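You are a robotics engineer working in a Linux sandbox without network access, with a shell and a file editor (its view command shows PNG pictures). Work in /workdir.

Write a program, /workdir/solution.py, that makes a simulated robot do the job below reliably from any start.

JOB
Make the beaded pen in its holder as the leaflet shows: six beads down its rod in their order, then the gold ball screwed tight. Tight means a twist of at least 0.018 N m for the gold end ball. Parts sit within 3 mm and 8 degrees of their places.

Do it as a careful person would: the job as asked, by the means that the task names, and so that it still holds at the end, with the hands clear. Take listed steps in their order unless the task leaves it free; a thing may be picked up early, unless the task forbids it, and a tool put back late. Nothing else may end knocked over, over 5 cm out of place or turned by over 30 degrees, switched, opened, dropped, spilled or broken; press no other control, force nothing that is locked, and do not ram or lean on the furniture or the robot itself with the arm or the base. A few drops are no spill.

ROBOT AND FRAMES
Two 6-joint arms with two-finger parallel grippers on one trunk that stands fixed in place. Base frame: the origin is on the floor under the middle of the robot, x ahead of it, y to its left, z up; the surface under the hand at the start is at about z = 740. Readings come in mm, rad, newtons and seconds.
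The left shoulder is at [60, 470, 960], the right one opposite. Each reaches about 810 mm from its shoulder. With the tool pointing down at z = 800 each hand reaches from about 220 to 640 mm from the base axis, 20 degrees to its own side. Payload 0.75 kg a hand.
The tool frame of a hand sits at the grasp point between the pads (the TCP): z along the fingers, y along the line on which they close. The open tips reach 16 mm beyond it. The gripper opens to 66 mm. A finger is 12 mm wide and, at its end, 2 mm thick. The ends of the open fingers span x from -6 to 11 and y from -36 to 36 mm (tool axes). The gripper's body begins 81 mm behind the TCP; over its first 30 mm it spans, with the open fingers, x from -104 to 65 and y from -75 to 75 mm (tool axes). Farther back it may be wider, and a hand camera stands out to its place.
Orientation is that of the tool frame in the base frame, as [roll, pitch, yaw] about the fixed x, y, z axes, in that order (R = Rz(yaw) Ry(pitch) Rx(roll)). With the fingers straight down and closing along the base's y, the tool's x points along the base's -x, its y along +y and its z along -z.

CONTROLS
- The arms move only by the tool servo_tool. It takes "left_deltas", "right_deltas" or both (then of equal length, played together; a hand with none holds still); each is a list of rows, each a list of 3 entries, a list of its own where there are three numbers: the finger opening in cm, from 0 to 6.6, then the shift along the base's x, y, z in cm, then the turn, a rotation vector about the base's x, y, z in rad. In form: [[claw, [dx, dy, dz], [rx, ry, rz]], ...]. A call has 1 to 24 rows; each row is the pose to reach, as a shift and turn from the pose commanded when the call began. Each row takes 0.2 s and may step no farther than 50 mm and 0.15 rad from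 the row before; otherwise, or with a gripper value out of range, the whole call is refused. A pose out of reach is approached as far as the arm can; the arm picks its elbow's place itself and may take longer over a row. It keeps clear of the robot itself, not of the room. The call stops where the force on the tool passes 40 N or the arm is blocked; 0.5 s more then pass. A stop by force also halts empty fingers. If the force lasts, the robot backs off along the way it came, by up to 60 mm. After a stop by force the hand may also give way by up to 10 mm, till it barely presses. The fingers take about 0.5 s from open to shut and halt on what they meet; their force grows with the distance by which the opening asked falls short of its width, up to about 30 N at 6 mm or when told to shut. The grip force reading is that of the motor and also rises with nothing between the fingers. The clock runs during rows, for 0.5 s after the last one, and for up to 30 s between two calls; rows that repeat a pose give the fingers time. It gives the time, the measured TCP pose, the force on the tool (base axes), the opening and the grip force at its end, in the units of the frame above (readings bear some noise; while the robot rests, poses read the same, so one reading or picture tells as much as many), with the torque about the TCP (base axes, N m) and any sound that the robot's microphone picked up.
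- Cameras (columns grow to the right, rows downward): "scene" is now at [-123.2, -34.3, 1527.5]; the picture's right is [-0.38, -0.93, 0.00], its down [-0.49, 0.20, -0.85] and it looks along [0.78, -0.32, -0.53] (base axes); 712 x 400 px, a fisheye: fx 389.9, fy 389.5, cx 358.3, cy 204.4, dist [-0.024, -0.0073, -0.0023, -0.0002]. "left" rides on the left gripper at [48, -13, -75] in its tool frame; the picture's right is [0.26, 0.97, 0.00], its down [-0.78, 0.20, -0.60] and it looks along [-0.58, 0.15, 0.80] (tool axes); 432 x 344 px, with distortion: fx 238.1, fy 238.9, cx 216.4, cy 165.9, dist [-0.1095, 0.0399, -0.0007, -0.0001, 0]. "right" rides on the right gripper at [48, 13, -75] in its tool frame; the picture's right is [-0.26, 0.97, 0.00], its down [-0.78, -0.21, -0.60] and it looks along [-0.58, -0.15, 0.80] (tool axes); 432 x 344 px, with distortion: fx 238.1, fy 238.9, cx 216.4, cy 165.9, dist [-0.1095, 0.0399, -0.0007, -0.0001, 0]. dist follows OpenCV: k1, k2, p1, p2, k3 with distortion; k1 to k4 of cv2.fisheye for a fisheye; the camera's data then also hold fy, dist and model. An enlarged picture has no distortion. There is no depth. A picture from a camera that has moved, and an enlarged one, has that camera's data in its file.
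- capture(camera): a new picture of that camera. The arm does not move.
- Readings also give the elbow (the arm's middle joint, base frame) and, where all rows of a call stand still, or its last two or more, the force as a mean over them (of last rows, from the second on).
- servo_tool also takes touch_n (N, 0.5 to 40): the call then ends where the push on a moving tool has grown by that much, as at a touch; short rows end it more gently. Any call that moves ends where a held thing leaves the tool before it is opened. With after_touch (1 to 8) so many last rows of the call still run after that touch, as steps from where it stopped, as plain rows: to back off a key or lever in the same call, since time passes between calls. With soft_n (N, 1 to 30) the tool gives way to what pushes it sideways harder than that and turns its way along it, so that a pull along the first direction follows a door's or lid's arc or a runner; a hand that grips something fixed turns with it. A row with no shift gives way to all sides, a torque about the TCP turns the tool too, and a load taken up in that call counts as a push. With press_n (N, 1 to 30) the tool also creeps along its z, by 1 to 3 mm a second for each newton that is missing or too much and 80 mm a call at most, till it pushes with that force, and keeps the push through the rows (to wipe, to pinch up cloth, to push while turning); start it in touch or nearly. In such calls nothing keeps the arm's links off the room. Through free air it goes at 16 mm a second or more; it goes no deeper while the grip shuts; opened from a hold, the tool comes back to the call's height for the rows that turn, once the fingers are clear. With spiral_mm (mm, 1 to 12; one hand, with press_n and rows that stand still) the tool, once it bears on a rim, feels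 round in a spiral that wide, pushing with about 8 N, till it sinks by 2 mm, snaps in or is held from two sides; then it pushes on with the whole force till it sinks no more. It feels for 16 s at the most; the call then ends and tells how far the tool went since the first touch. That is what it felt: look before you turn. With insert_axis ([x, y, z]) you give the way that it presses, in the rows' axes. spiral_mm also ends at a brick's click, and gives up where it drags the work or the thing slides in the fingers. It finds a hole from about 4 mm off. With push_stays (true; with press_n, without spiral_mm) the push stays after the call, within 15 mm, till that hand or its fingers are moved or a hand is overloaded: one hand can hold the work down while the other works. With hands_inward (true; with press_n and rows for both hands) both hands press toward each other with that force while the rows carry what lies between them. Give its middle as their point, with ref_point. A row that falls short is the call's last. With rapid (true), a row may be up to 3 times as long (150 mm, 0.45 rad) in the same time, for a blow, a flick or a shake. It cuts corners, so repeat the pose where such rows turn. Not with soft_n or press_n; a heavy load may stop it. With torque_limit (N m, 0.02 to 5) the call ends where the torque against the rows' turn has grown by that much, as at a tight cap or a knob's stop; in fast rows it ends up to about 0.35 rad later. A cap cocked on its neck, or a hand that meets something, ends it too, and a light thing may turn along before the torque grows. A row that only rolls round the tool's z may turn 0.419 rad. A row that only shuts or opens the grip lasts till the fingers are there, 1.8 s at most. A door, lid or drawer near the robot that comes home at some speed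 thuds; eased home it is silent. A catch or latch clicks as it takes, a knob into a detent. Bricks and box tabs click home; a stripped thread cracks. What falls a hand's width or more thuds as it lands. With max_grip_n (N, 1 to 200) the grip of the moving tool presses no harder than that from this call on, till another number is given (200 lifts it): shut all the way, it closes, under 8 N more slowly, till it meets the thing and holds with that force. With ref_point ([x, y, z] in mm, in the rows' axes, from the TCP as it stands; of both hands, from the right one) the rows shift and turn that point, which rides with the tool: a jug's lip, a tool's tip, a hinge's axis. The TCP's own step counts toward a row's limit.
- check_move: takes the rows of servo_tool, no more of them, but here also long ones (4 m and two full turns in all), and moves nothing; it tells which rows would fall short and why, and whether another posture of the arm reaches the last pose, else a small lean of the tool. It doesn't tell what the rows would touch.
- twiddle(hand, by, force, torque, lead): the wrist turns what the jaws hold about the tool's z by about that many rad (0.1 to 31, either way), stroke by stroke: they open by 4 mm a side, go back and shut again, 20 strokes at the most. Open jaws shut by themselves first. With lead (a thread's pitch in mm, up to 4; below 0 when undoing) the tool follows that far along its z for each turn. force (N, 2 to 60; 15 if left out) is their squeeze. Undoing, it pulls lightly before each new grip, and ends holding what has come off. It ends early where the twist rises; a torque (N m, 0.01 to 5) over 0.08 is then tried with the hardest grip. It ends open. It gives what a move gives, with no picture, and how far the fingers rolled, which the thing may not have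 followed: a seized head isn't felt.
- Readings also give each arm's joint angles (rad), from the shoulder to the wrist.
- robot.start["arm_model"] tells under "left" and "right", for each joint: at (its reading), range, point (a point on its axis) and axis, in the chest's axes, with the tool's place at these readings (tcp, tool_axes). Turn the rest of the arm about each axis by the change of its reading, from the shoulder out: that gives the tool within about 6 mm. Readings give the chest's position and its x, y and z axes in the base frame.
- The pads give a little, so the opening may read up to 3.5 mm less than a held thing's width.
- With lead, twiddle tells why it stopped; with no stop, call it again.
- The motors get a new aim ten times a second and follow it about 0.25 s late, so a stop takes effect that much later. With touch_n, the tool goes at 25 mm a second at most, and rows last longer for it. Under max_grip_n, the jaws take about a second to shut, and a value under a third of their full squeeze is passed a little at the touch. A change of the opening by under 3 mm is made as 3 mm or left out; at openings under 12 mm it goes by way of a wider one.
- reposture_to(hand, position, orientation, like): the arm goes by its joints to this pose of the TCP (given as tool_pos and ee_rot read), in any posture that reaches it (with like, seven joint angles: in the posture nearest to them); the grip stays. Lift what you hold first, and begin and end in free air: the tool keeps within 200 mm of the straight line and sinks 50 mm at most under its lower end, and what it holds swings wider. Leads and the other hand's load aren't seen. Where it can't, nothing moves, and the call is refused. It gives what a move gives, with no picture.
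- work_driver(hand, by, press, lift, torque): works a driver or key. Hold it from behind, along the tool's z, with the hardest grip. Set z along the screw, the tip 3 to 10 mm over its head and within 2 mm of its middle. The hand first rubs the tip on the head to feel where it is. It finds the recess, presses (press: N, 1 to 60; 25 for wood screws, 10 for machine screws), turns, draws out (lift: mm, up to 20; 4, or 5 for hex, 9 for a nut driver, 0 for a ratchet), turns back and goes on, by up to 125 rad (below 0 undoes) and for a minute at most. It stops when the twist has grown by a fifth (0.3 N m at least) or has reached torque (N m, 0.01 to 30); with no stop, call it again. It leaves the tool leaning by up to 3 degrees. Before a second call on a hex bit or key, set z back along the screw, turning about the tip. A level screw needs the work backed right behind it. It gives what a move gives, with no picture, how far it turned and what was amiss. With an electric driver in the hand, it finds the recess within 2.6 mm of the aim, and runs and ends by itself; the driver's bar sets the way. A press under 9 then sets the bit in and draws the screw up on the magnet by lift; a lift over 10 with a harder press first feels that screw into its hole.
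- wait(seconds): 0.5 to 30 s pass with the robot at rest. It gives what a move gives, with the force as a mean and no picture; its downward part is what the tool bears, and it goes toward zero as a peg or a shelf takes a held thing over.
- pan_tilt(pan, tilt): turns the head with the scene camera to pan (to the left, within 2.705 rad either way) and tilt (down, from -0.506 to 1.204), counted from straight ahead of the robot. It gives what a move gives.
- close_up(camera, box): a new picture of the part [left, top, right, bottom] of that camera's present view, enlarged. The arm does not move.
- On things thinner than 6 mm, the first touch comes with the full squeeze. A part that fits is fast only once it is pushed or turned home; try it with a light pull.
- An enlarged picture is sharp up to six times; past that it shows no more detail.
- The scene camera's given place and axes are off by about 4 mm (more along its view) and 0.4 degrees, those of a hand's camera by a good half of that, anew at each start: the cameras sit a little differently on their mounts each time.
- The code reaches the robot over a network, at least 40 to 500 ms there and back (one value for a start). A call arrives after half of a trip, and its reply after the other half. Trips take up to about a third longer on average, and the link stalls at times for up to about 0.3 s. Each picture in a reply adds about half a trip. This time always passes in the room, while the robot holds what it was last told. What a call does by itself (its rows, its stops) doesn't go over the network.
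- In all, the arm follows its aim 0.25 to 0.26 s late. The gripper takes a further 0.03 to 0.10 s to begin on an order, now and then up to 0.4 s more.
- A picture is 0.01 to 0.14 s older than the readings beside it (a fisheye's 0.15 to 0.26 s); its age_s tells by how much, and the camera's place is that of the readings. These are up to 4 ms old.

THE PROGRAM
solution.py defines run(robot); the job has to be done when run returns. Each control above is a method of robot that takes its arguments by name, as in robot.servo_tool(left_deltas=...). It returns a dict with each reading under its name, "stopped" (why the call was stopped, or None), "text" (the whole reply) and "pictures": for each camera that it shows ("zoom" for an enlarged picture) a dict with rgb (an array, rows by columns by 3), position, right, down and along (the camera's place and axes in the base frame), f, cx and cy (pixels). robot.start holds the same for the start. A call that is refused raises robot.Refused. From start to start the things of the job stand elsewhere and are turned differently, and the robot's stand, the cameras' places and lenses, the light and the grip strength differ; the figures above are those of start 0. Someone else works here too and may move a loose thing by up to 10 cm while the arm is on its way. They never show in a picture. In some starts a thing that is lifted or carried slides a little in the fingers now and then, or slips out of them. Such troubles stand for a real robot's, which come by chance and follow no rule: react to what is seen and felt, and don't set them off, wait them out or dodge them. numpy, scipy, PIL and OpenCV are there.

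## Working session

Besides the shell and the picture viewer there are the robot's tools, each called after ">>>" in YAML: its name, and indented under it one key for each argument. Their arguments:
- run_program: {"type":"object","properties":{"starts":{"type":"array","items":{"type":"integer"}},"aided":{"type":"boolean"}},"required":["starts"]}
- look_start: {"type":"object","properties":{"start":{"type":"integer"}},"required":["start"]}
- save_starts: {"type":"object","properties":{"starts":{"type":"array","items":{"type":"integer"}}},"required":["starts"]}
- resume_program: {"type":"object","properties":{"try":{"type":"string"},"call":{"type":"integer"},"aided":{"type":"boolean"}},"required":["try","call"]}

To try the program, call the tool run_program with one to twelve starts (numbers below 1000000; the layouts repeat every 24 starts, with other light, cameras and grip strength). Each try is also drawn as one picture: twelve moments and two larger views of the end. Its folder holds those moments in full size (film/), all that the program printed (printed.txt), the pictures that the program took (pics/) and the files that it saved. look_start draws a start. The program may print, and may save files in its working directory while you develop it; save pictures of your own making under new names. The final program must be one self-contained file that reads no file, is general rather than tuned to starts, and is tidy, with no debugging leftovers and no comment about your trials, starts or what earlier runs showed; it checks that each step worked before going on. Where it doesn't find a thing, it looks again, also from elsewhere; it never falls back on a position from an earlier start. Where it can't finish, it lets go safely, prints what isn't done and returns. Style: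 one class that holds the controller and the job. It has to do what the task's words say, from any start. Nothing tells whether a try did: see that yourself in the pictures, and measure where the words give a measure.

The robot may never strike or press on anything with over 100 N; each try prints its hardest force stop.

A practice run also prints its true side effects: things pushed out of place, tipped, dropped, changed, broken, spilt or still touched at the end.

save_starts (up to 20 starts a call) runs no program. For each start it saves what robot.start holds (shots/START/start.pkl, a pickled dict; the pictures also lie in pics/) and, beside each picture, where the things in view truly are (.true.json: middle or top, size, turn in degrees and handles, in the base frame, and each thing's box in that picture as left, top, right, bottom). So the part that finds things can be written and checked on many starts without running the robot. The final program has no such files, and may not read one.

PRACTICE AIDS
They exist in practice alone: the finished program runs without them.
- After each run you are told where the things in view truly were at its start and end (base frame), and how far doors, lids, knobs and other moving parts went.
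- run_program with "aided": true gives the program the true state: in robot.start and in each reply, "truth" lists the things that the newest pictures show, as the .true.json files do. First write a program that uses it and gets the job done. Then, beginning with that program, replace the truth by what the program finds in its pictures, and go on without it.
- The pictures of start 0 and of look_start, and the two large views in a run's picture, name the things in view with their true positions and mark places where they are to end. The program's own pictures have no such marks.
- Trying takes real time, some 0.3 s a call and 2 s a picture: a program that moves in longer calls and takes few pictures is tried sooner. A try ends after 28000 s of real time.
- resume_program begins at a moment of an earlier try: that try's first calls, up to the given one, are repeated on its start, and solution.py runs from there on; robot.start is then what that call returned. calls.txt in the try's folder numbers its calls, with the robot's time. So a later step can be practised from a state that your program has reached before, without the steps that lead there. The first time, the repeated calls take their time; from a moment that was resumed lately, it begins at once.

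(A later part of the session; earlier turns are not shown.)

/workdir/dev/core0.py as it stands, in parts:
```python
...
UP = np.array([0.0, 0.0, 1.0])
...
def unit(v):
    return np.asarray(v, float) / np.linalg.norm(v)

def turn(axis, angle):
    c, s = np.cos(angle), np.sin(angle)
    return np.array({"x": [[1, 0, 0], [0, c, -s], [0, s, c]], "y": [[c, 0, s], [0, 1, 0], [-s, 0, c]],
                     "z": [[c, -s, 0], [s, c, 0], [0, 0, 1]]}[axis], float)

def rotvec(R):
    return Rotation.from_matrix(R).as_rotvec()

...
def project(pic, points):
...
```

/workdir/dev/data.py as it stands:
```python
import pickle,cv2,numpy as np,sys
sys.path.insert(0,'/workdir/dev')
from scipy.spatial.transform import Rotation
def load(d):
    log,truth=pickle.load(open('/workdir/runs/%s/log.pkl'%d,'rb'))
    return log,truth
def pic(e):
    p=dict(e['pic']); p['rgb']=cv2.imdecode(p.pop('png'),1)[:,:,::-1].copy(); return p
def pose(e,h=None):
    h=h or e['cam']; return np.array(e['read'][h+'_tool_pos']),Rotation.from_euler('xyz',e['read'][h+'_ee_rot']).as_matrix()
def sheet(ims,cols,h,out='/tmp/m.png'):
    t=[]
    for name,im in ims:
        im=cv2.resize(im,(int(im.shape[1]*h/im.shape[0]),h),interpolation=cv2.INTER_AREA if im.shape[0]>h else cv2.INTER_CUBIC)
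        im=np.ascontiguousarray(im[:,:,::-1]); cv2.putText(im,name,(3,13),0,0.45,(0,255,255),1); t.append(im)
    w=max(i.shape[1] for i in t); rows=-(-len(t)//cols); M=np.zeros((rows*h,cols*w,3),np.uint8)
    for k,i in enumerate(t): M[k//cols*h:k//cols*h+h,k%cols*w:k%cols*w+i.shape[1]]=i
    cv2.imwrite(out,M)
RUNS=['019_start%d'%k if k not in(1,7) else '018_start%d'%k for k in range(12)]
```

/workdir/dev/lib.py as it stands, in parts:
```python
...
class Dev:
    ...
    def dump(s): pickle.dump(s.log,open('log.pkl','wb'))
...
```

View /tmp/m.png

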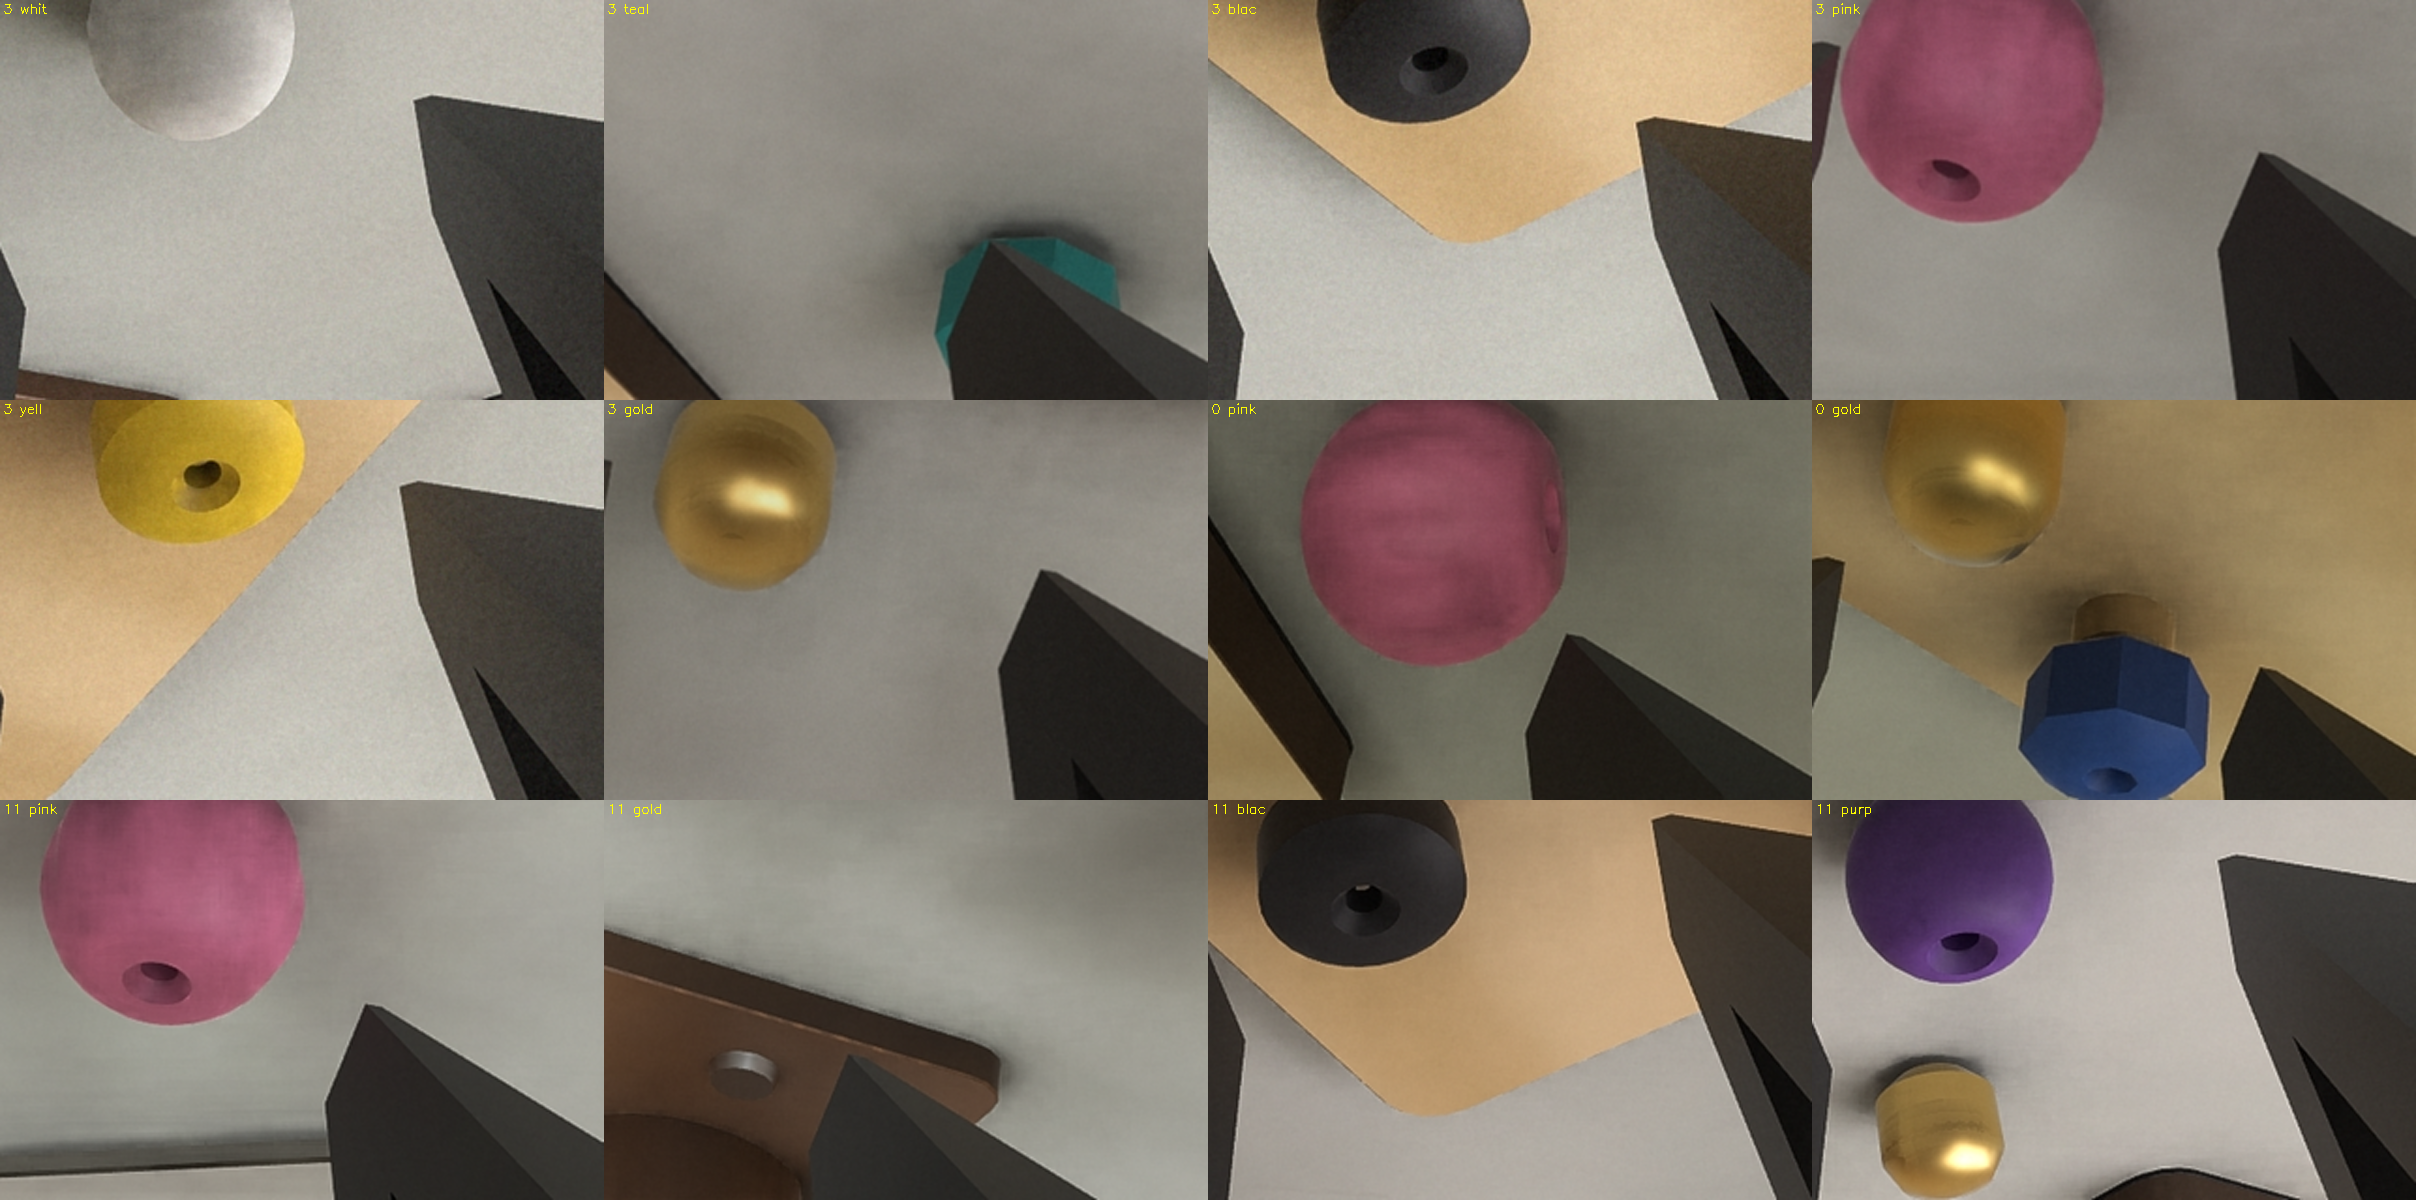

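```bash
cd /workdir; python3 - <<'EOF'
import sys; sys.path.insert(0,'dev')
from data import *
from core0 import *
np.set_printoptions(precision=3,suppress=True,linewidth=160)
res={}
for k in range(12):
    log,truth=load(RUNS[k])
    first={}
    for e in log:
        for t in e['truth'] or []:
            if 'board' in t['name'] or 'box' in t['name']: continue
            c=np.array(t['centre']); f=first.setdefault(t['name'],[c,e['name']])
            if np.linalg.norm(c-f[0])>2.5: print(k,'moved',t['name'],f[0],c,'at',e['name'],t['tilt']); f[0]=c
    e=log[1]; p=pic(e); print(k,p['rgb'].shape,round(p['f']),pic(log[5])['rgb'].shape,np.median(p['rgb'][450:560].reshape(-1,3),0),[np.median(pic(e)['rgb'].reshape(-1,3),0) for e in log if e['name'] in('far_whit','far_purp')])
EOF
```

```text
0 (712, 712, 3) 1065 (343, 432, 3) [155. 150. 133.] [array([147., 145., 125.]), array([139., 134., 117.])]
1 moved teal faceted bead [575. 101. 747.] [583. 106. 748.] at near_teal 0
1 (712, 712, 3) 1064 (343, 432, 3) [175. 165. 145.] [array([118., 114., 100.]), array([137., 132., 117.])]
2 moved white round bead [574.  86. 748.] [567.  83. 748.] at full_teal 0
2 (712, 712, 3) 1064 (343, 432, 3) [153. 147. 127.] [array([138., 129.,  98.]), array([107.,  99.,  82.])]
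3 moved teal faceted bead [463. 375. 747.] [513. 383. 747.] at full_teal 0
3 (712, 712, 3) 1065 (343, 432, 3) [225. 210. 195.] [array([136., 131., 122.]), array([179., 176., 167.])]
4 moved white round bead [ 382. -209.  748.] [ 335. -231.  748.] at full_whit 0
4 moved white round bead [ 335. -231.  748.] [ 319. -238.  748.] at far_whit 0
4 moved white round bead [ 319. -238.  748.] [ 300. -246.  748.] at near_whit 0
4 (712, 712, 3) 1064 (343, 432, 3) [154. 151. 133.] [array([145., 133., 102.]), array([128., 119., 102.])]
5 moved white round bead [580.  55. 748.] [577.  55. 748.] at full_blac 0
5 (712, 712, 3) 1064 (343, 432, 3) [140. 144. 141.] [array([121., 126., 120.]), array([103., 104.,  96.])]
6 (712, 712, 3) 1064 (343, 432, 3) [180. 176. 164.] [array([138., 128., 115.]), array([168., 163., 148.])]
7 moved blue faceted bead [503.  72. 765.] [494.  78. 766.] at full_gold 0
7 (712, 712, 3) 1065 (343, 432, 3) [169. 160. 143.] [array([148., 138., 120.]), array([150., 138., 121.])]
8 (712, 712, 3) 1065 (343, 432, 3) [156. 155. 145.] [array([145., 138., 126.]), array([138., 130., 120.])]
9 (712, 712, 3) 1063 (343, 432, 3) [181. 166. 141.] [array([118., 106.,  89.]), array([118., 105.,  90.])]
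10 (712, 712, 3) 1064 (343, 432, 3) [157. 148. 121.] [array([104.,  96.,  70.]), array([120., 106.,  83.])]
11 moved gold end ball [466.  85. 748.] [420.  64. 748.] at near_gold 0
11 (712, 712, 3) 1065 (343, 432, 3) [191. 179. 165.] [array([152., 147., 140.]), array([154., 149., 142.])]
```

```bash
cd /workdir; python3 - <<'EOF'
import sys; sys.path.insert(0,'dev')
from data import *
for k,n in ((4,'white r'),(7,'blue'),(7,'gold'),(11,'gold'),(3,'teal'),(1,'teal')):
    log,truth=load(RUNS[k]); last=None
    for e in log:
        for t in e['truth'] or []:
            if n in t['name'] and t['centre']!=last:
                last=t['centre']; print(k,n,e['name'],e['read']['t'],last,t['yaw'],t['tilt'],[e['read'][h+'_tool_pos'] for h in('left','right')])
log,truth=load(RUNS[7])
print({(tuple(t['centre']),t['yaw']) for e in log for t in e['truth'] or [] if 'board' in t['name']})
EOF
```

```text
4 white r scene 3.9 [382.0, -209.0, 748.0] -68.0 0 [[485.6, 406.8, 1133.6], [483.3, -408.1, 1122.9]]
4 white r full_whit 39.8 [335.0, -231.0, 748.0] -65.0 0 [[487.1, 405.9, 1133.2], [359.1, -211.8, 804.3]]
4 white r far_whit 39.8 [319.0, -238.0, 748.0] -64.0 0 [[487.1, 405.9, 1133.2], [359.1, -211.8, 804.3]]
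4 white r near_whit 41.0 [300.0, -246.0, 748.0] -63.0 0 [[487.0, 405.9, 1133.2], [376.4, -211.2, 785.5]]
7 blue full_teal 11.0 [503.0, 72.0, 765.0] -90.0 0 [[540.0, 72.8, 795.2], [477.1, -406.5, 1130.0]]
7 blue full_gold 13.7 [494.0, 78.0, 766.0] -8.0 0 [[438.0, 172.7, 798.5], [477.5, -406.5, 1130.6]]
7 gold scene 4.0 [455.0, 162.0, 748.0] -90.0 0 [[482.6, 405.3, 1134.4], [476.5, -406.2, 1129.1]]
11 gold scene 3.9 [466.0, 85.0, 748.0] -54.0 0 [[484.7, 405.5, 1130.8], [485.2, -404.6, 1128.0]]
11 gold near_gold 23.6 [420.0, 64.0, 748.0] -54.0 0 [[457.5, 93.9, 784.5], [484.1, -405.2, 1127.9]]
3 teal scene 3.9 [463.0, 375.0, 747.0] 102.0 0 [[482.8, 405.5, 1129.6], [482.7, -405.1, 1125.2]]
3 teal full_teal 11.2 [513.0, 383.0, 747.0] 106.0 0 [[442.9, 391.6, 804.1], [483.1, -405.1, 1127.5]]
1 teal tile0 4.0 [575.0, 101.0, 747.0] -38.0 0 [[481.6, 404.8, 1131.3], [486.6, -404.4, 1134.0]]
1 teal near_teal 19.8 [583.0, 106.0, 748.0] -39.0 0 [[565.5, 104.1, 777.1], [485.5, -405.3, 1133.7]]
1 teal full_pink 27.4 [583.0, 106.0, 747.0] -39.0 0 [[606.1, 208.2, 797.8], [485.2, -405.3, 1133.8]]
{((475.0, 45.0, 752.0), -90.0), ((467.0, 50.0, 752.0), -87.0), ((413.0, -298.0, 752.0), -64.0)}
```

```bash
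cd /workdir
cat > dev/vis0.py <<'EOF'
import sys; sys.path.insert(0,'/workdir/dev')
from core0 import *
def arc(radius, half, n=9):
    a = np.linspace(0, np.arcsin(half / radius), n)
    return np.c_[radius * np.cos(a), radius * np.sin(a)]
ROUND=arc(9.5,8.5)
FLAT=[(9.5,3.5),(7.5,5)]
PARTS={
 'whit':Record(profile=ROUND,sides=32,tint=(.335,.335),spread=.02),
 'teal':Record(profile=[(10.5,4),(6,7.5)],sides=8,tint=(.13,.44),spread=.05),
 'blac':Record(profile=FLAT,sides=32,tint=(.33,.33),spread=.04),
 'pink':Record(profile=[(12,2),(11,5.5),(8.5,8.7),(5.5,10.5)],sides=32,tint=(.46,.22),spread=.04),
 'yell':Record(profile=FLAT,sides=32,tint=(.50,.40),spread=.04),
 'purp':Record(profile=ROUND,sides=32,tint=(.30,.16),spread=.05),
 'gold':Record(profile=[(8,4.5),(4.5,8)],sides=32,tint=(.47,.36),spread=.05)}
def vertices(part):
    a=np.arange(part.sides)*2*np.pi/part.sides
    return np.array([(r*np.cos(t),r*np.sin(t),s*z) for r,z in part.profile for s in(-1,1) for t in a])
def sample(image,u):
    u=np.asarray(u,np.float32); flat=u.reshape(-1,u.shape[-2],2)
    out=cv2.remap(image,flat,None,cv2.INTER_LINEAR,borderMode=cv2.BORDER_REPLICATE)
    return out.reshape(u.shape[:-1]+image.shape[2:])
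def ray(pic,u):
    u=np.asarray(u,float)
    d=pic['along']+((u[...,:1]-pic['cx'])*pic['right']+(u[...,1:]-pic['cy'])*pic['down'])/pic['f']
    return d/np.linalg.norm(d,axis=-1,keepdims=True)
def facing(pic,centre,scale,n):
    d=centre-pic['position']; dist=np.linalg.norm(d); d=d/dist; r=unit(pic['right']-d*(pic['right']@d))
    v=dict(position=pic['position'],right=r,down=np.cross(d,r),along=d,f=scale*dist,cx=n/2,cy=n/2)
    u=project(pic,pic['position']+ray(v,np.stack(np.meshgrid(np.arange(n),np.arange(n)),-1)))
    blur=max(0.4*pic['f']/v['f'],0.3)
    v['rgb']=sample(cv2.GaussianBlur(pic['rgb'],(0,0),blur),u)
    return v
EOF
python3 - <<'EOF'
import sys; sys.path.insert(0,'dev')
from data import *
from vis0 import *
np.set_printoptions(precision=3,suppress=True,linewidth=160)
import itertools
# rough: Hough with ring only, then report colours inside
def rough(p,c,rad):
    v=facing(p,c,3,200); lab=cv2.GaussianBlur(cv2.cvtColor(v['rgb'].astype(np.float32)/255,cv2.COLOR_RGB2Lab),(0,0),.8)
    gx=cv2.Sobel(lab,cv2.CV_32F,1,0);gy=cv2.Sobel(lab,cv2.CV_32F,0,1)
    xx=(gx*gx).sum(2);yy=(gy*gy).sum(2);xy=(gx*gy).sum(2); n=xx+yy+40
    a=(xx-yy)/n;b=2*xy/n; best=(-1,)
    for r in np.arange(rad*3*0.85,rad*3*1.25,1):
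        k=int(r+4); Y,X=np.mgrid[-k:k+1,-k:k+1].astype(np.float32); q=np.hypot(X,Y)+1e-6; w=np.exp(-(q-r)**2/3); w/=w.sum()
        s=cv2.filter2D(a,-1,w*(X*X-Y*Y)/q/q)+cv2.filter2D(b,-1,w*2*X*Y/q/q)
        _,m,_,u=cv2.minMaxLoc(s)
        if m>best[0]: best=(m,u,r)
    return v,best
ims=[];C={}
for k in range(12):
    log,truth=load(RUNS[k])
    for e in log:
        if e['name'][:4]!='far_': continue
        n=e['name'][4:]; t=[t for t in e['truth'] if t['name']==e['part']]; c=np.array((t[0] if t else truth[e['part']])['centre'])
        v,(m,u,r)=rough(pic(e),c,{'pink':11.5,'gold':8.3,'blac':8.7,'yell':8.7}.get(n,9.5))
        Y,X=np.mgrid[:200,:200]; q=np.hypot(X-u[0],Y-u[1]); im=v['rgb'].astype(float)
        chrom=im/im.sum(2,keepdims=True); grey=(np.ptp(chrom,axis=2)<.14)&(im.sum(2)>200)&(q>r*1.3)
        tab=np.median(im[grey],0); x=im[q<.7*r]/tab; ch=x/x.sum(1,keepdims=True)
        if m>.35: C.setdefault(n,[]).append([*np.median(ch,0)[:2],*ch.std(0)[:2],*np.percentile(x.mean(1),[10,50,90])])
        o=v['rgb'].copy(); cv2.circle(o,u,int(r),(255,0,0),1); ims.append((n,k,'%d %.2f'%(k,m),o))
for n,x in C.items(): x=np.array(x); print(n,len(x),'med',np.median(x,0),'sd',x.std(0)[:2], 'L',x[:,5].min(),x[:,5].max())
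ims.sort(key=lambda x:x[:2]); sheet([x[2:] for x in ims],12,130)
EOF
```

```text
teal 12 med [0.15  0.421 0.015 0.008 0.381 0.59  0.707] sd [0.004 0.002] L 0.3794277794277794 0.6656355645706559
pink 12 med [0.439 0.238 0.009 0.006 0.674 0.828 0.981] sd [0.005 0.001] L 0.6843824055834974 1.0250901806951118
purp 12 med [0.324 0.215 0.004 0.013 0.448 0.588 0.742] sd [0.004 0.003] L 0.42287425263476625 0.6955903573550631
gold 12 med [0.437 0.36  0.019 0.003 0.548 0.642 1.23 ] sd [0.069 0.023] L 0.5064994024311328 0.7242318241737454
whit 11 med [0.335 0.33  0.003 0.002 0.84  1.063 1.284] sd [0.003 0.001] L 0.9421987486198012 1.3826508915532376
blac 12 med [0.341 0.325 0.018 0.007 0.161 0.247 0.349] sd [0.017 0.003] L 0.21015751814015474 0.28119727692928165
yell 12 med [0.486 0.406 0.019 0.007 0.616 0.858 0.97 ] sd [0.01  0.003] L 0.7447542062442855 1.0656049264744916
```

View /tmp/m.png

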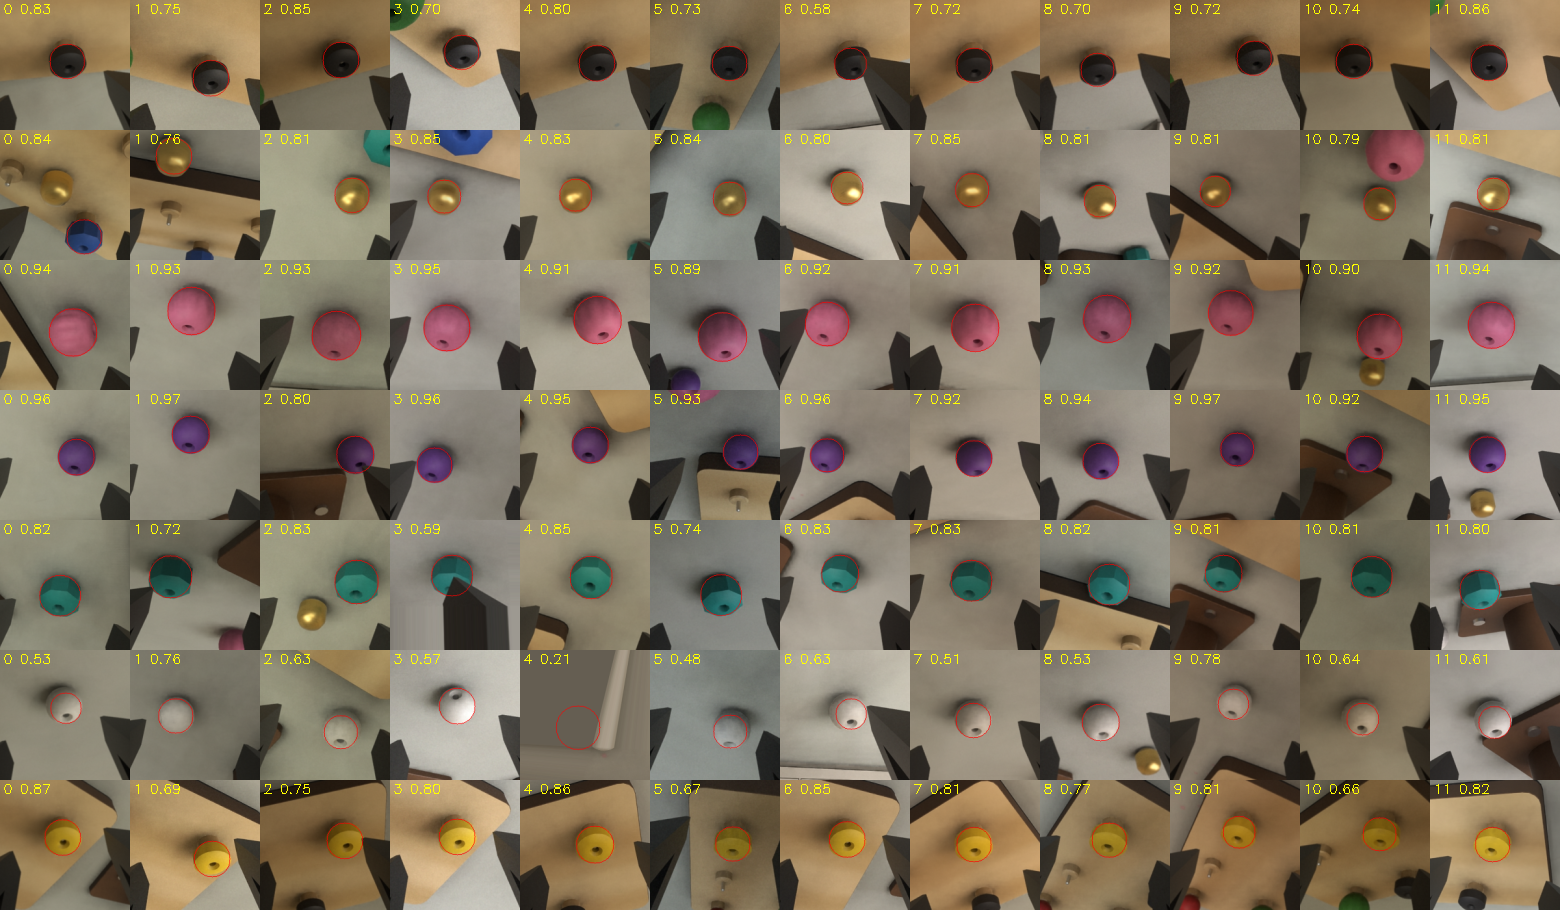

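```bash
cd /workdir; cat > dev/vis0.py <<'EOF'
import sys; sys.path.insert(0,'/workdir/dev')
from core0 import *
from scipy.ndimage import gaussian_filter1d
def arc(radius, half, n=7):
    a = np.linspace(0, np.arcsin(half / radius), n)
    return np.c_[radius * np.cos(a), radius * np.sin(a)]
def solid(profile, sides, tint, shade, mouth=3.25):
    a=np.arange(sides)*2*np.pi/sides
    v=np.array([(r*np.cos(t),r*np.sin(t),s*z) for r,z in profile for s in(-1,1) for t in a])
    return Record(vertices=v,profile=profile,sides=sides,tint=np.array(tint),shade=shade,radius=profile[0][0],half=profile[-1][1],mouth=mouth,
                  ball=float(np.mean([max(r*np.cos(t)+z*np.sin(t) for r,z in profile) for t in np.linspace(0,np.pi/2,10)])))
ROUND=arc(9.5,8.5)
FLAT=[(9.5,3.0),(6.5,5)]
PARTS={
 'whit':solid(ROUND,32,(.335,.33),(.5,3)),
 'teal':solid([(10.5,4),(6,7.5)],8,(.15,.421),(.1,1.3)),
 'blac':solid(FLAT,32,(.337,.328),(0,.5)),
 'pink':solid([(12,2),(11,5.5),(8.5,8.7),(5.5,10.5)],32,(.439,.238),(.25,2)),
 'yell':solid(FLAT,32,(.486,.406),(.25,2)),
 'purp':solid(ROUND,32,(.324,.215),(.1,1.3)),
 'gold':solid([(8,4.5),(4.5,8)],32,(.445,.361),(.15,3),mouth=0)}
def sample(image,u):
    u=np.asarray(u,np.float32); flat=u.reshape(-1,u.shape[-2],2)
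    out=cv2.remap(image,flat,None,cv2.INTER_LINEAR,borderMode=cv2.BORDER_REPLICATE)
    return out.reshape(u.shape[:-1]+image.shape[2:])
def ray(pic,u):
    u=np.asarray(u,float)
    d=pic['along']+((u[...,:1]-pic['cx'])*pic['right']+(u[...,1:]-pic['cy'])*pic['down'])/pic['f']
    return d/np.linalg.norm(d,axis=-1,keepdims=True)
def prepare(pic):
    """white-balanced copy: grey = the table"""
    rgb=cv2.GaussianBlur(pic['rgb'].astype(np.float32),(0,0),0.7)+2
    px=rgb[::4,::4].reshape(-1,3); total=px.sum(1)
    grey=px[(np.ptp(px,axis=1)<0.13*total)&(total>210)]
    pic['tone']=rgb/(np.median(grey,0) if len(grey)>100 else np.float32([140,133,118]))
    return pic
def likeness(tone,part):
    shade=tone.mean(-1); d=tone[...,:2]/(3*shade[...,None])-part.tint
    away=part.tint-1/3; n=np.linalg.norm(away)
    if n>0.05:
        away=away/n; along=d@away; d=d-along[...,None]*away*np.where(along>0,0.75,0.45)[...,None]
    return (np.exp(-(d**2).sum(-1)/(2*0.025**2))*np.clip((shade-part.shade[0])/0.1+1,0,1)*np.clip((part.shade[1]-shade)/0.1,0,1)).astype(np.float32)
def facing(pic,centre,scale,n):
    d=centre-pic['position']; dist=np.linalg.norm(d); d=d/dist; r=unit(pic['right']-d*(pic['right']@d))
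    v=dict(position=pic['position'],right=r,down=np.cross(d,r),along=d,f=scale*dist,cx=n/2,cy=n/2)
    u=project(pic,pic['position']+ray(v,np.stack(np.meshgrid(np.arange(n),np.arange(n)),-1)))
    v['tone']=sample(cv2.GaussianBlur(pic['tone'],(0,0),max(0.6*pic['f']/v['f'],0.5)),u)
    return v
def roundness(tone,radius,floor):
    g=np.sqrt(tone); gx,gy=cv2.Sobel(g,cv2.CV_32F,1,0)/8,cv2.Sobel(g,cv2.CV_32F,0,1)/8
    xx,yy,xy=(gx*gx).sum(2),(gy*gy).sum(2),(gx*gy).sum(2); n=xx+yy+floor**2
    k=int(radius*1.2+3); Y,X=np.mgrid[-k:k+1,-k:k+1].astype(np.float32); q=np.hypot(X,Y)+1e-6
    w=np.exp(-0.5*((q-radius)/(0.5+0.03*radius))**2); w/=w.sum()*q*q
    return cv2.filter2D((xx-yy)/n,-1,w*(X*X-Y*Y))+cv2.filter2D(2*xy/n,-1,w*2*X*Y)
def spot(pic,part,centre,span):
    scale=2.5; v=facing(pic,centre,scale,int(2*scale*(span+15))); like=likeness(v['tone'],part); best=(-1,)
    for r in part.ball*scale*np.arange(0.84,1.25,0.05):
        k=int(0.8*r); disc=cv2.getStructuringElement(cv2.MORPH_ELLIPSE,(2*k+1,2*k+1)).astype(np.float32)
        s=roundness(v['tone'],r,0.008)*cv2.filter2D(like,-1,disc/disc.sum())
        _,m,_,u=cv2.minMaxLoc(s)
        if m>best[0]: best=(m,u,r)
    m,u,r=best
    return pic['position']+ray(v,u)*part.ball/np.sin(np.arctan(r/v['f'])),m
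def hull_points(pic,P,n):
    u=project(pic,P); idx=cv2.convexHull(u.astype(np.float32),returnPoints=False)[:,0]; idx=np.append(idx,idx[0])
    step=np.diff(u[idx],axis=0); length=np.linalg.norm(step,axis=1)+1e-9; at=np.concatenate([[0],np.cumsum(length)])
    marks=(np.arange(n)+0.5)/n*at[-1]; k=np.searchsorted(at,marks)-1; t=((marks-at[k])/length[k])[:,None]
    return P[idx[k]]*(1-t)+P[idx[k+1]]*t, (step/length[:,None])[k][:,::-1]*[1,-1]
def circle(centre,axis,radius,n):
    a=unit(np.cross(axis,[0.3,0.9,0.1])); t=np.arange(n)[:,None]*2*np.pi/n
    return centre+radius*(a*np.cos(t)+np.cross(axis,a)*np.sin(t))
def edges(pic,u,normals,reach,part=None):
    """offset (px) and strength of the best colour step along each normal"""
    s=np.arange(-reach-6,reach+6.1,0.5); across=normals[:,::-1]*[1,-1]
    grid=u[:,None,None]+s[:,None]*normals[:,None,None]+np.array([-2.4,-1.2,0,1.2,2.4])[:,None,None]*across[:,None,None]
    tone=sample(pic['tone'],grid).mean(1); g=np.sqrt(tone)
    step=np.linalg.norm(gaussian_filter1d(g,1.6,1,order=1)-0.8*gaussian_filter1d(g,6,1,order=1),axis=2)*2
    merit=np.minimum(step,0.02+0.1*step)*np.exp(-0.5*(s/(0.8*reach))**2)
    if part is not None:
        like=likeness(tone,part); merit=merit*(0.15+np.roll(like,6,1))*(1.4-np.roll(like,-6,1))
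    peak=(step>=np.roll(step,1,1))&(step>np.roll(step,-1,1))&(np.abs(s)<=reach)
    i=np.arange(len(u)); k=np.clip((merit*peak).argmax(1),1,len(s)-2)
    a,b,c=step[i,k-1],step[i,k],step[i,k+1]
    h,w=pic['tone'].shape[:2]; inside=(u>3).all(1)&(u<[w-4,h-4]).all(1)
    return s[k]+0.25*(a-c)/np.minimum(a-2*b+c,-1e-9)*peak[i,k],b*peak[i,k]*inside
def shift_per_mm(pic,P,normals):
    d=P-pic['position']; z=d@pic['along']; n=normals[:,:1]*pic['right']+normals[:,1:]*pic['down']
    return (n-((n*d).sum(1)/z)[:,None]*pic['along'])*(pic['f']/z)[:,None]
def fit(pic,part,centre,R,hidden=None,reaches=(1.6,1.0,0.6,0.4,0.3),trust=0.3):
    scale=pic['f']/((centre-pic['position'])@pic['along']); R0=R; c0=centre
    for reach in reaches:
        P,N=hull_points(pic,centre+part.vertices@R.T,72); n=len(P)
        reach=max(reach*scale,2); off,strength=edges(pic,project(pic,P),N,reach,part)
        seen=~hidden(P) if hidden else np.ones(n,bool)
        facing_=R[:,2]@unit(pic['position']-centre); axis=R[:,2]*np.sign(facing_)
        if part.mouth and abs(facing_)>0.3:
            M,NM=hull_points(pic,circle(centre+axis*part.half,axis,part.mouth,24),24)
            o2,s2=edges(pic,project(pic,M),NM,min(reach,0.5*scale))
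            P,N,off,strength=np.vstack([P,M]),np.vstack([N,NM]),np.r_[off,o2],np.r_[strength,s2]
            seen=np.r_[seen,~hidden(M) if hidden else np.ones(24,bool)]
        J=shift_per_mm(pic,P,N); J=np.c_[J,np.cross(P-centre,J)]
        base=seen*strength**2/(strength**2+0.006**2); x=np.zeros(6)
        prior=np.array([1/15]*3+[1/trust]*3)**2*0.5; pull=np.r_[c0-centre,rotvec(R0@R.T)]
        for width in (0.6,0.4,0.25,0.25):
            w=base/(1+((off-J@x)/(width*reach))**2)**2
            H=(J.T*w)@J+np.diag(prior); x=np.linalg.solve(H,(J.T*w)@off+prior*pull)
        centre=centre+x[:3]; R=Rotation.from_rotvec(x[3:]).as_matrix()@R
    res=off-J@x; good=base*np.exp(-0.5*(res/(0.3+0.08*scale))**2)
    return Record(centre=centre,R=R,score=good[:n].sum()/max(seen[:n].sum(),20),hole=good[n:].sum()/24,res=res/scale,P=P,w=base,n=n,off=off,N=N)
def upright(axis,spin=0.):
    a=unit(np.cross(axis,[0.3,0.9,0.1])); return np.c_[a,np.cross(axis,a),axis]@turn('z',spin)
def hole_axis(pic,part,centre,near=None,within=4):
    """direction in which a bead's mouth shows best"""
    k=np.arange(5000)+0.5; z=1-2*k/5000; axes=np.c_[np.sqrt(1-z*z)*np.cos(k*2.39996),np.sqrt(1-z*z)*np.sin(k*2.39996),z]
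    view=unit(pic['position']-centre); keep=axes@view>0.3
    if near is not None: keep&=np.abs(axes@near)>np.cos(min(within,np.pi/2))
    axes=axes[keep]
    if not len(axes): return near,0.
    a=np.cross(axes,view+1e-3); a/=np.linalg.norm(a,axis=1,keepdims=True); b=np.cross(axes,a); t=np.arange(24)[:,None]*np.pi/12
    spokes=a[:,None]*np.cos(t)+b[:,None]*np.sin(t); mouth=centre+axes[:,None]*part.half
    g=np.log(pic['tone'].mean(2))
    ring=lambda r: sample(g,project(pic,mouth+spokes*r))
    inner,outer,far=ring(part.mouth-0.4),ring(part.mouth+0.4),ring(part.mouth+1.0)
    s=np.sqrt(np.abs(inner-outer)+0.01).mean(1)-np.sqrt(np.abs(far-outer)+0.01).mean(1)
    return axes[s.argmax()],float(s.max())
def draw(pic,f,colour=(255,0,0)):
    im=cv2.resize(pic['rgb'],None,fx=2,fy=2,interpolation=cv2.INTER_CUBIC)
    for u,w,r in zip(project(pic,f.P),f.w,f.res): cv2.circle(im,tuple(np.round(u*2+.5).astype(int)),1,(0,255,0) if w>.3 and abs(r)<.15 else colour if w>0 else (0,0,255),-1)
    c=project(pic,f.centre)*2; s=int(2*14*pic['f']/np.linalg.norm(f.centre-pic['position']))
    return cv2.getRectSubPix(im,(2*s,2*s),tuple(float(x) for x in c))
EOF
cat > dev/t_fit.py <<'EOF'
import sys; sys.path.insert(0,'/workdir/dev')
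from data import *
from vis0 import *
import time
np.set_printoptions(precision=2,suppress=True,linewidth=160)
ims=[];out=[]
for k in range(12):
    log,truth=load(RUNS[k])
    for e in log:
        if e['name'][:4] not in('far_','near'): continue
        n=e['name'][-4:]; part=PARTS[n]; t=[t for t in e['truth'] if t['name']==e['part']]; t=t[0] if t else truth[e['part']]; c=np.array(t['centre'])
        p=prepare(pic(e)); t0=time.time(); c1,m=spot(p,part,c,24)
        if m<0.2: print('none',k,e['name'],m); continue
        axes=[UP]
        if part.mouth:
            f=fit(p,part,c1,upright(UP),reaches=(1.6,1.0)); c1=f.centre
            a,s=hole_axis(p,part,c1); axes.append(a)
        fs=[fit(p,part,c1,upright(a,sp)) for a in axes for sp in((0,.26,.52) if part.sides==8 else (0,))]
        f=max(fs,key=lambda f:f.score+f.hole)
        out.append((k,e['name'],n,f,c,t['tilt'],m,s if part.mouth else 0))
        if e['name'][:4]=='near': ims.append((n,k,'%d %.2f %.2f %d'%(k,f.score,f.hole,np.degrees(np.arccos(abs(f.R[2,2])))),draw(p,f)))
print(time.time()-t0)
pickle.dump(out,open('/tmp/fits.pkl','wb'))
ims.sort(key=lambda x:x[:2]); sheet([x[2:] for x in ims],12,160)
for n in PARTS:
    o=[x for x in out if x[2]==n]; print(n,'spot',np.percentile([x[6] for x in o],[0,10,50]),'score',np.percentile([x[3].score for x in o],[0,10,50]),'hole',np.percentile([x[3].hole for x in o],[0,10,50]),np.percentile([x[7] for x in o],[0,10,50]))
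E=np.array([x[3].centre-x[4] for x in out if x[3].score>.5]); print('seen-true',E.mean(0),E.std(0),np.abs(E).max(0))
EOF
python3 dev/t_fit.py
```

```text
none 3 near_teal 0.08102679252624512
none 4 near_whit 0.07741066068410873
0.18048810958862305
whit spot [0.26 0.45 0.57] score [0.   0.31 0.74] hole [0.   0.32 0.64] [0.06 0.07 0.26]
teal spot [0.46 0.65 0.78] score [0.49 0.64 0.77] hole [0.4  0.54 0.61] [0.2  0.22 0.27]
blac spot [0.26 0.48 0.6 ] score [0.35 0.9  0.98] hole [0.43 0.48 0.62] [0.11 0.3  0.41]
pink spot [0.68 0.71 0.79] score [0.63 0.64 0.7 ] hole [0.15 0.49 0.57] [0.07 0.23 0.29]
yell spot [0.54 0.61 0.69] score [0.79 0.82 0.91] hole [0.36 0.48 0.63] [0.26 0.29 0.36]
purp spot [0.46 0.75 0.82] score [0.68 0.79 0.89] hole [0.54 0.59 0.66] [0.13 0.21 0.27]
gold spot [0.26 0.62 0.71] score [0.02 0.53 0.71] hole [0. 0. 0.] [0. 0. 0.]
seen-true [-0.64  0.71 -0.94] [4.09 5.98 4.21] [17.37 16.35 12.3 ]
```

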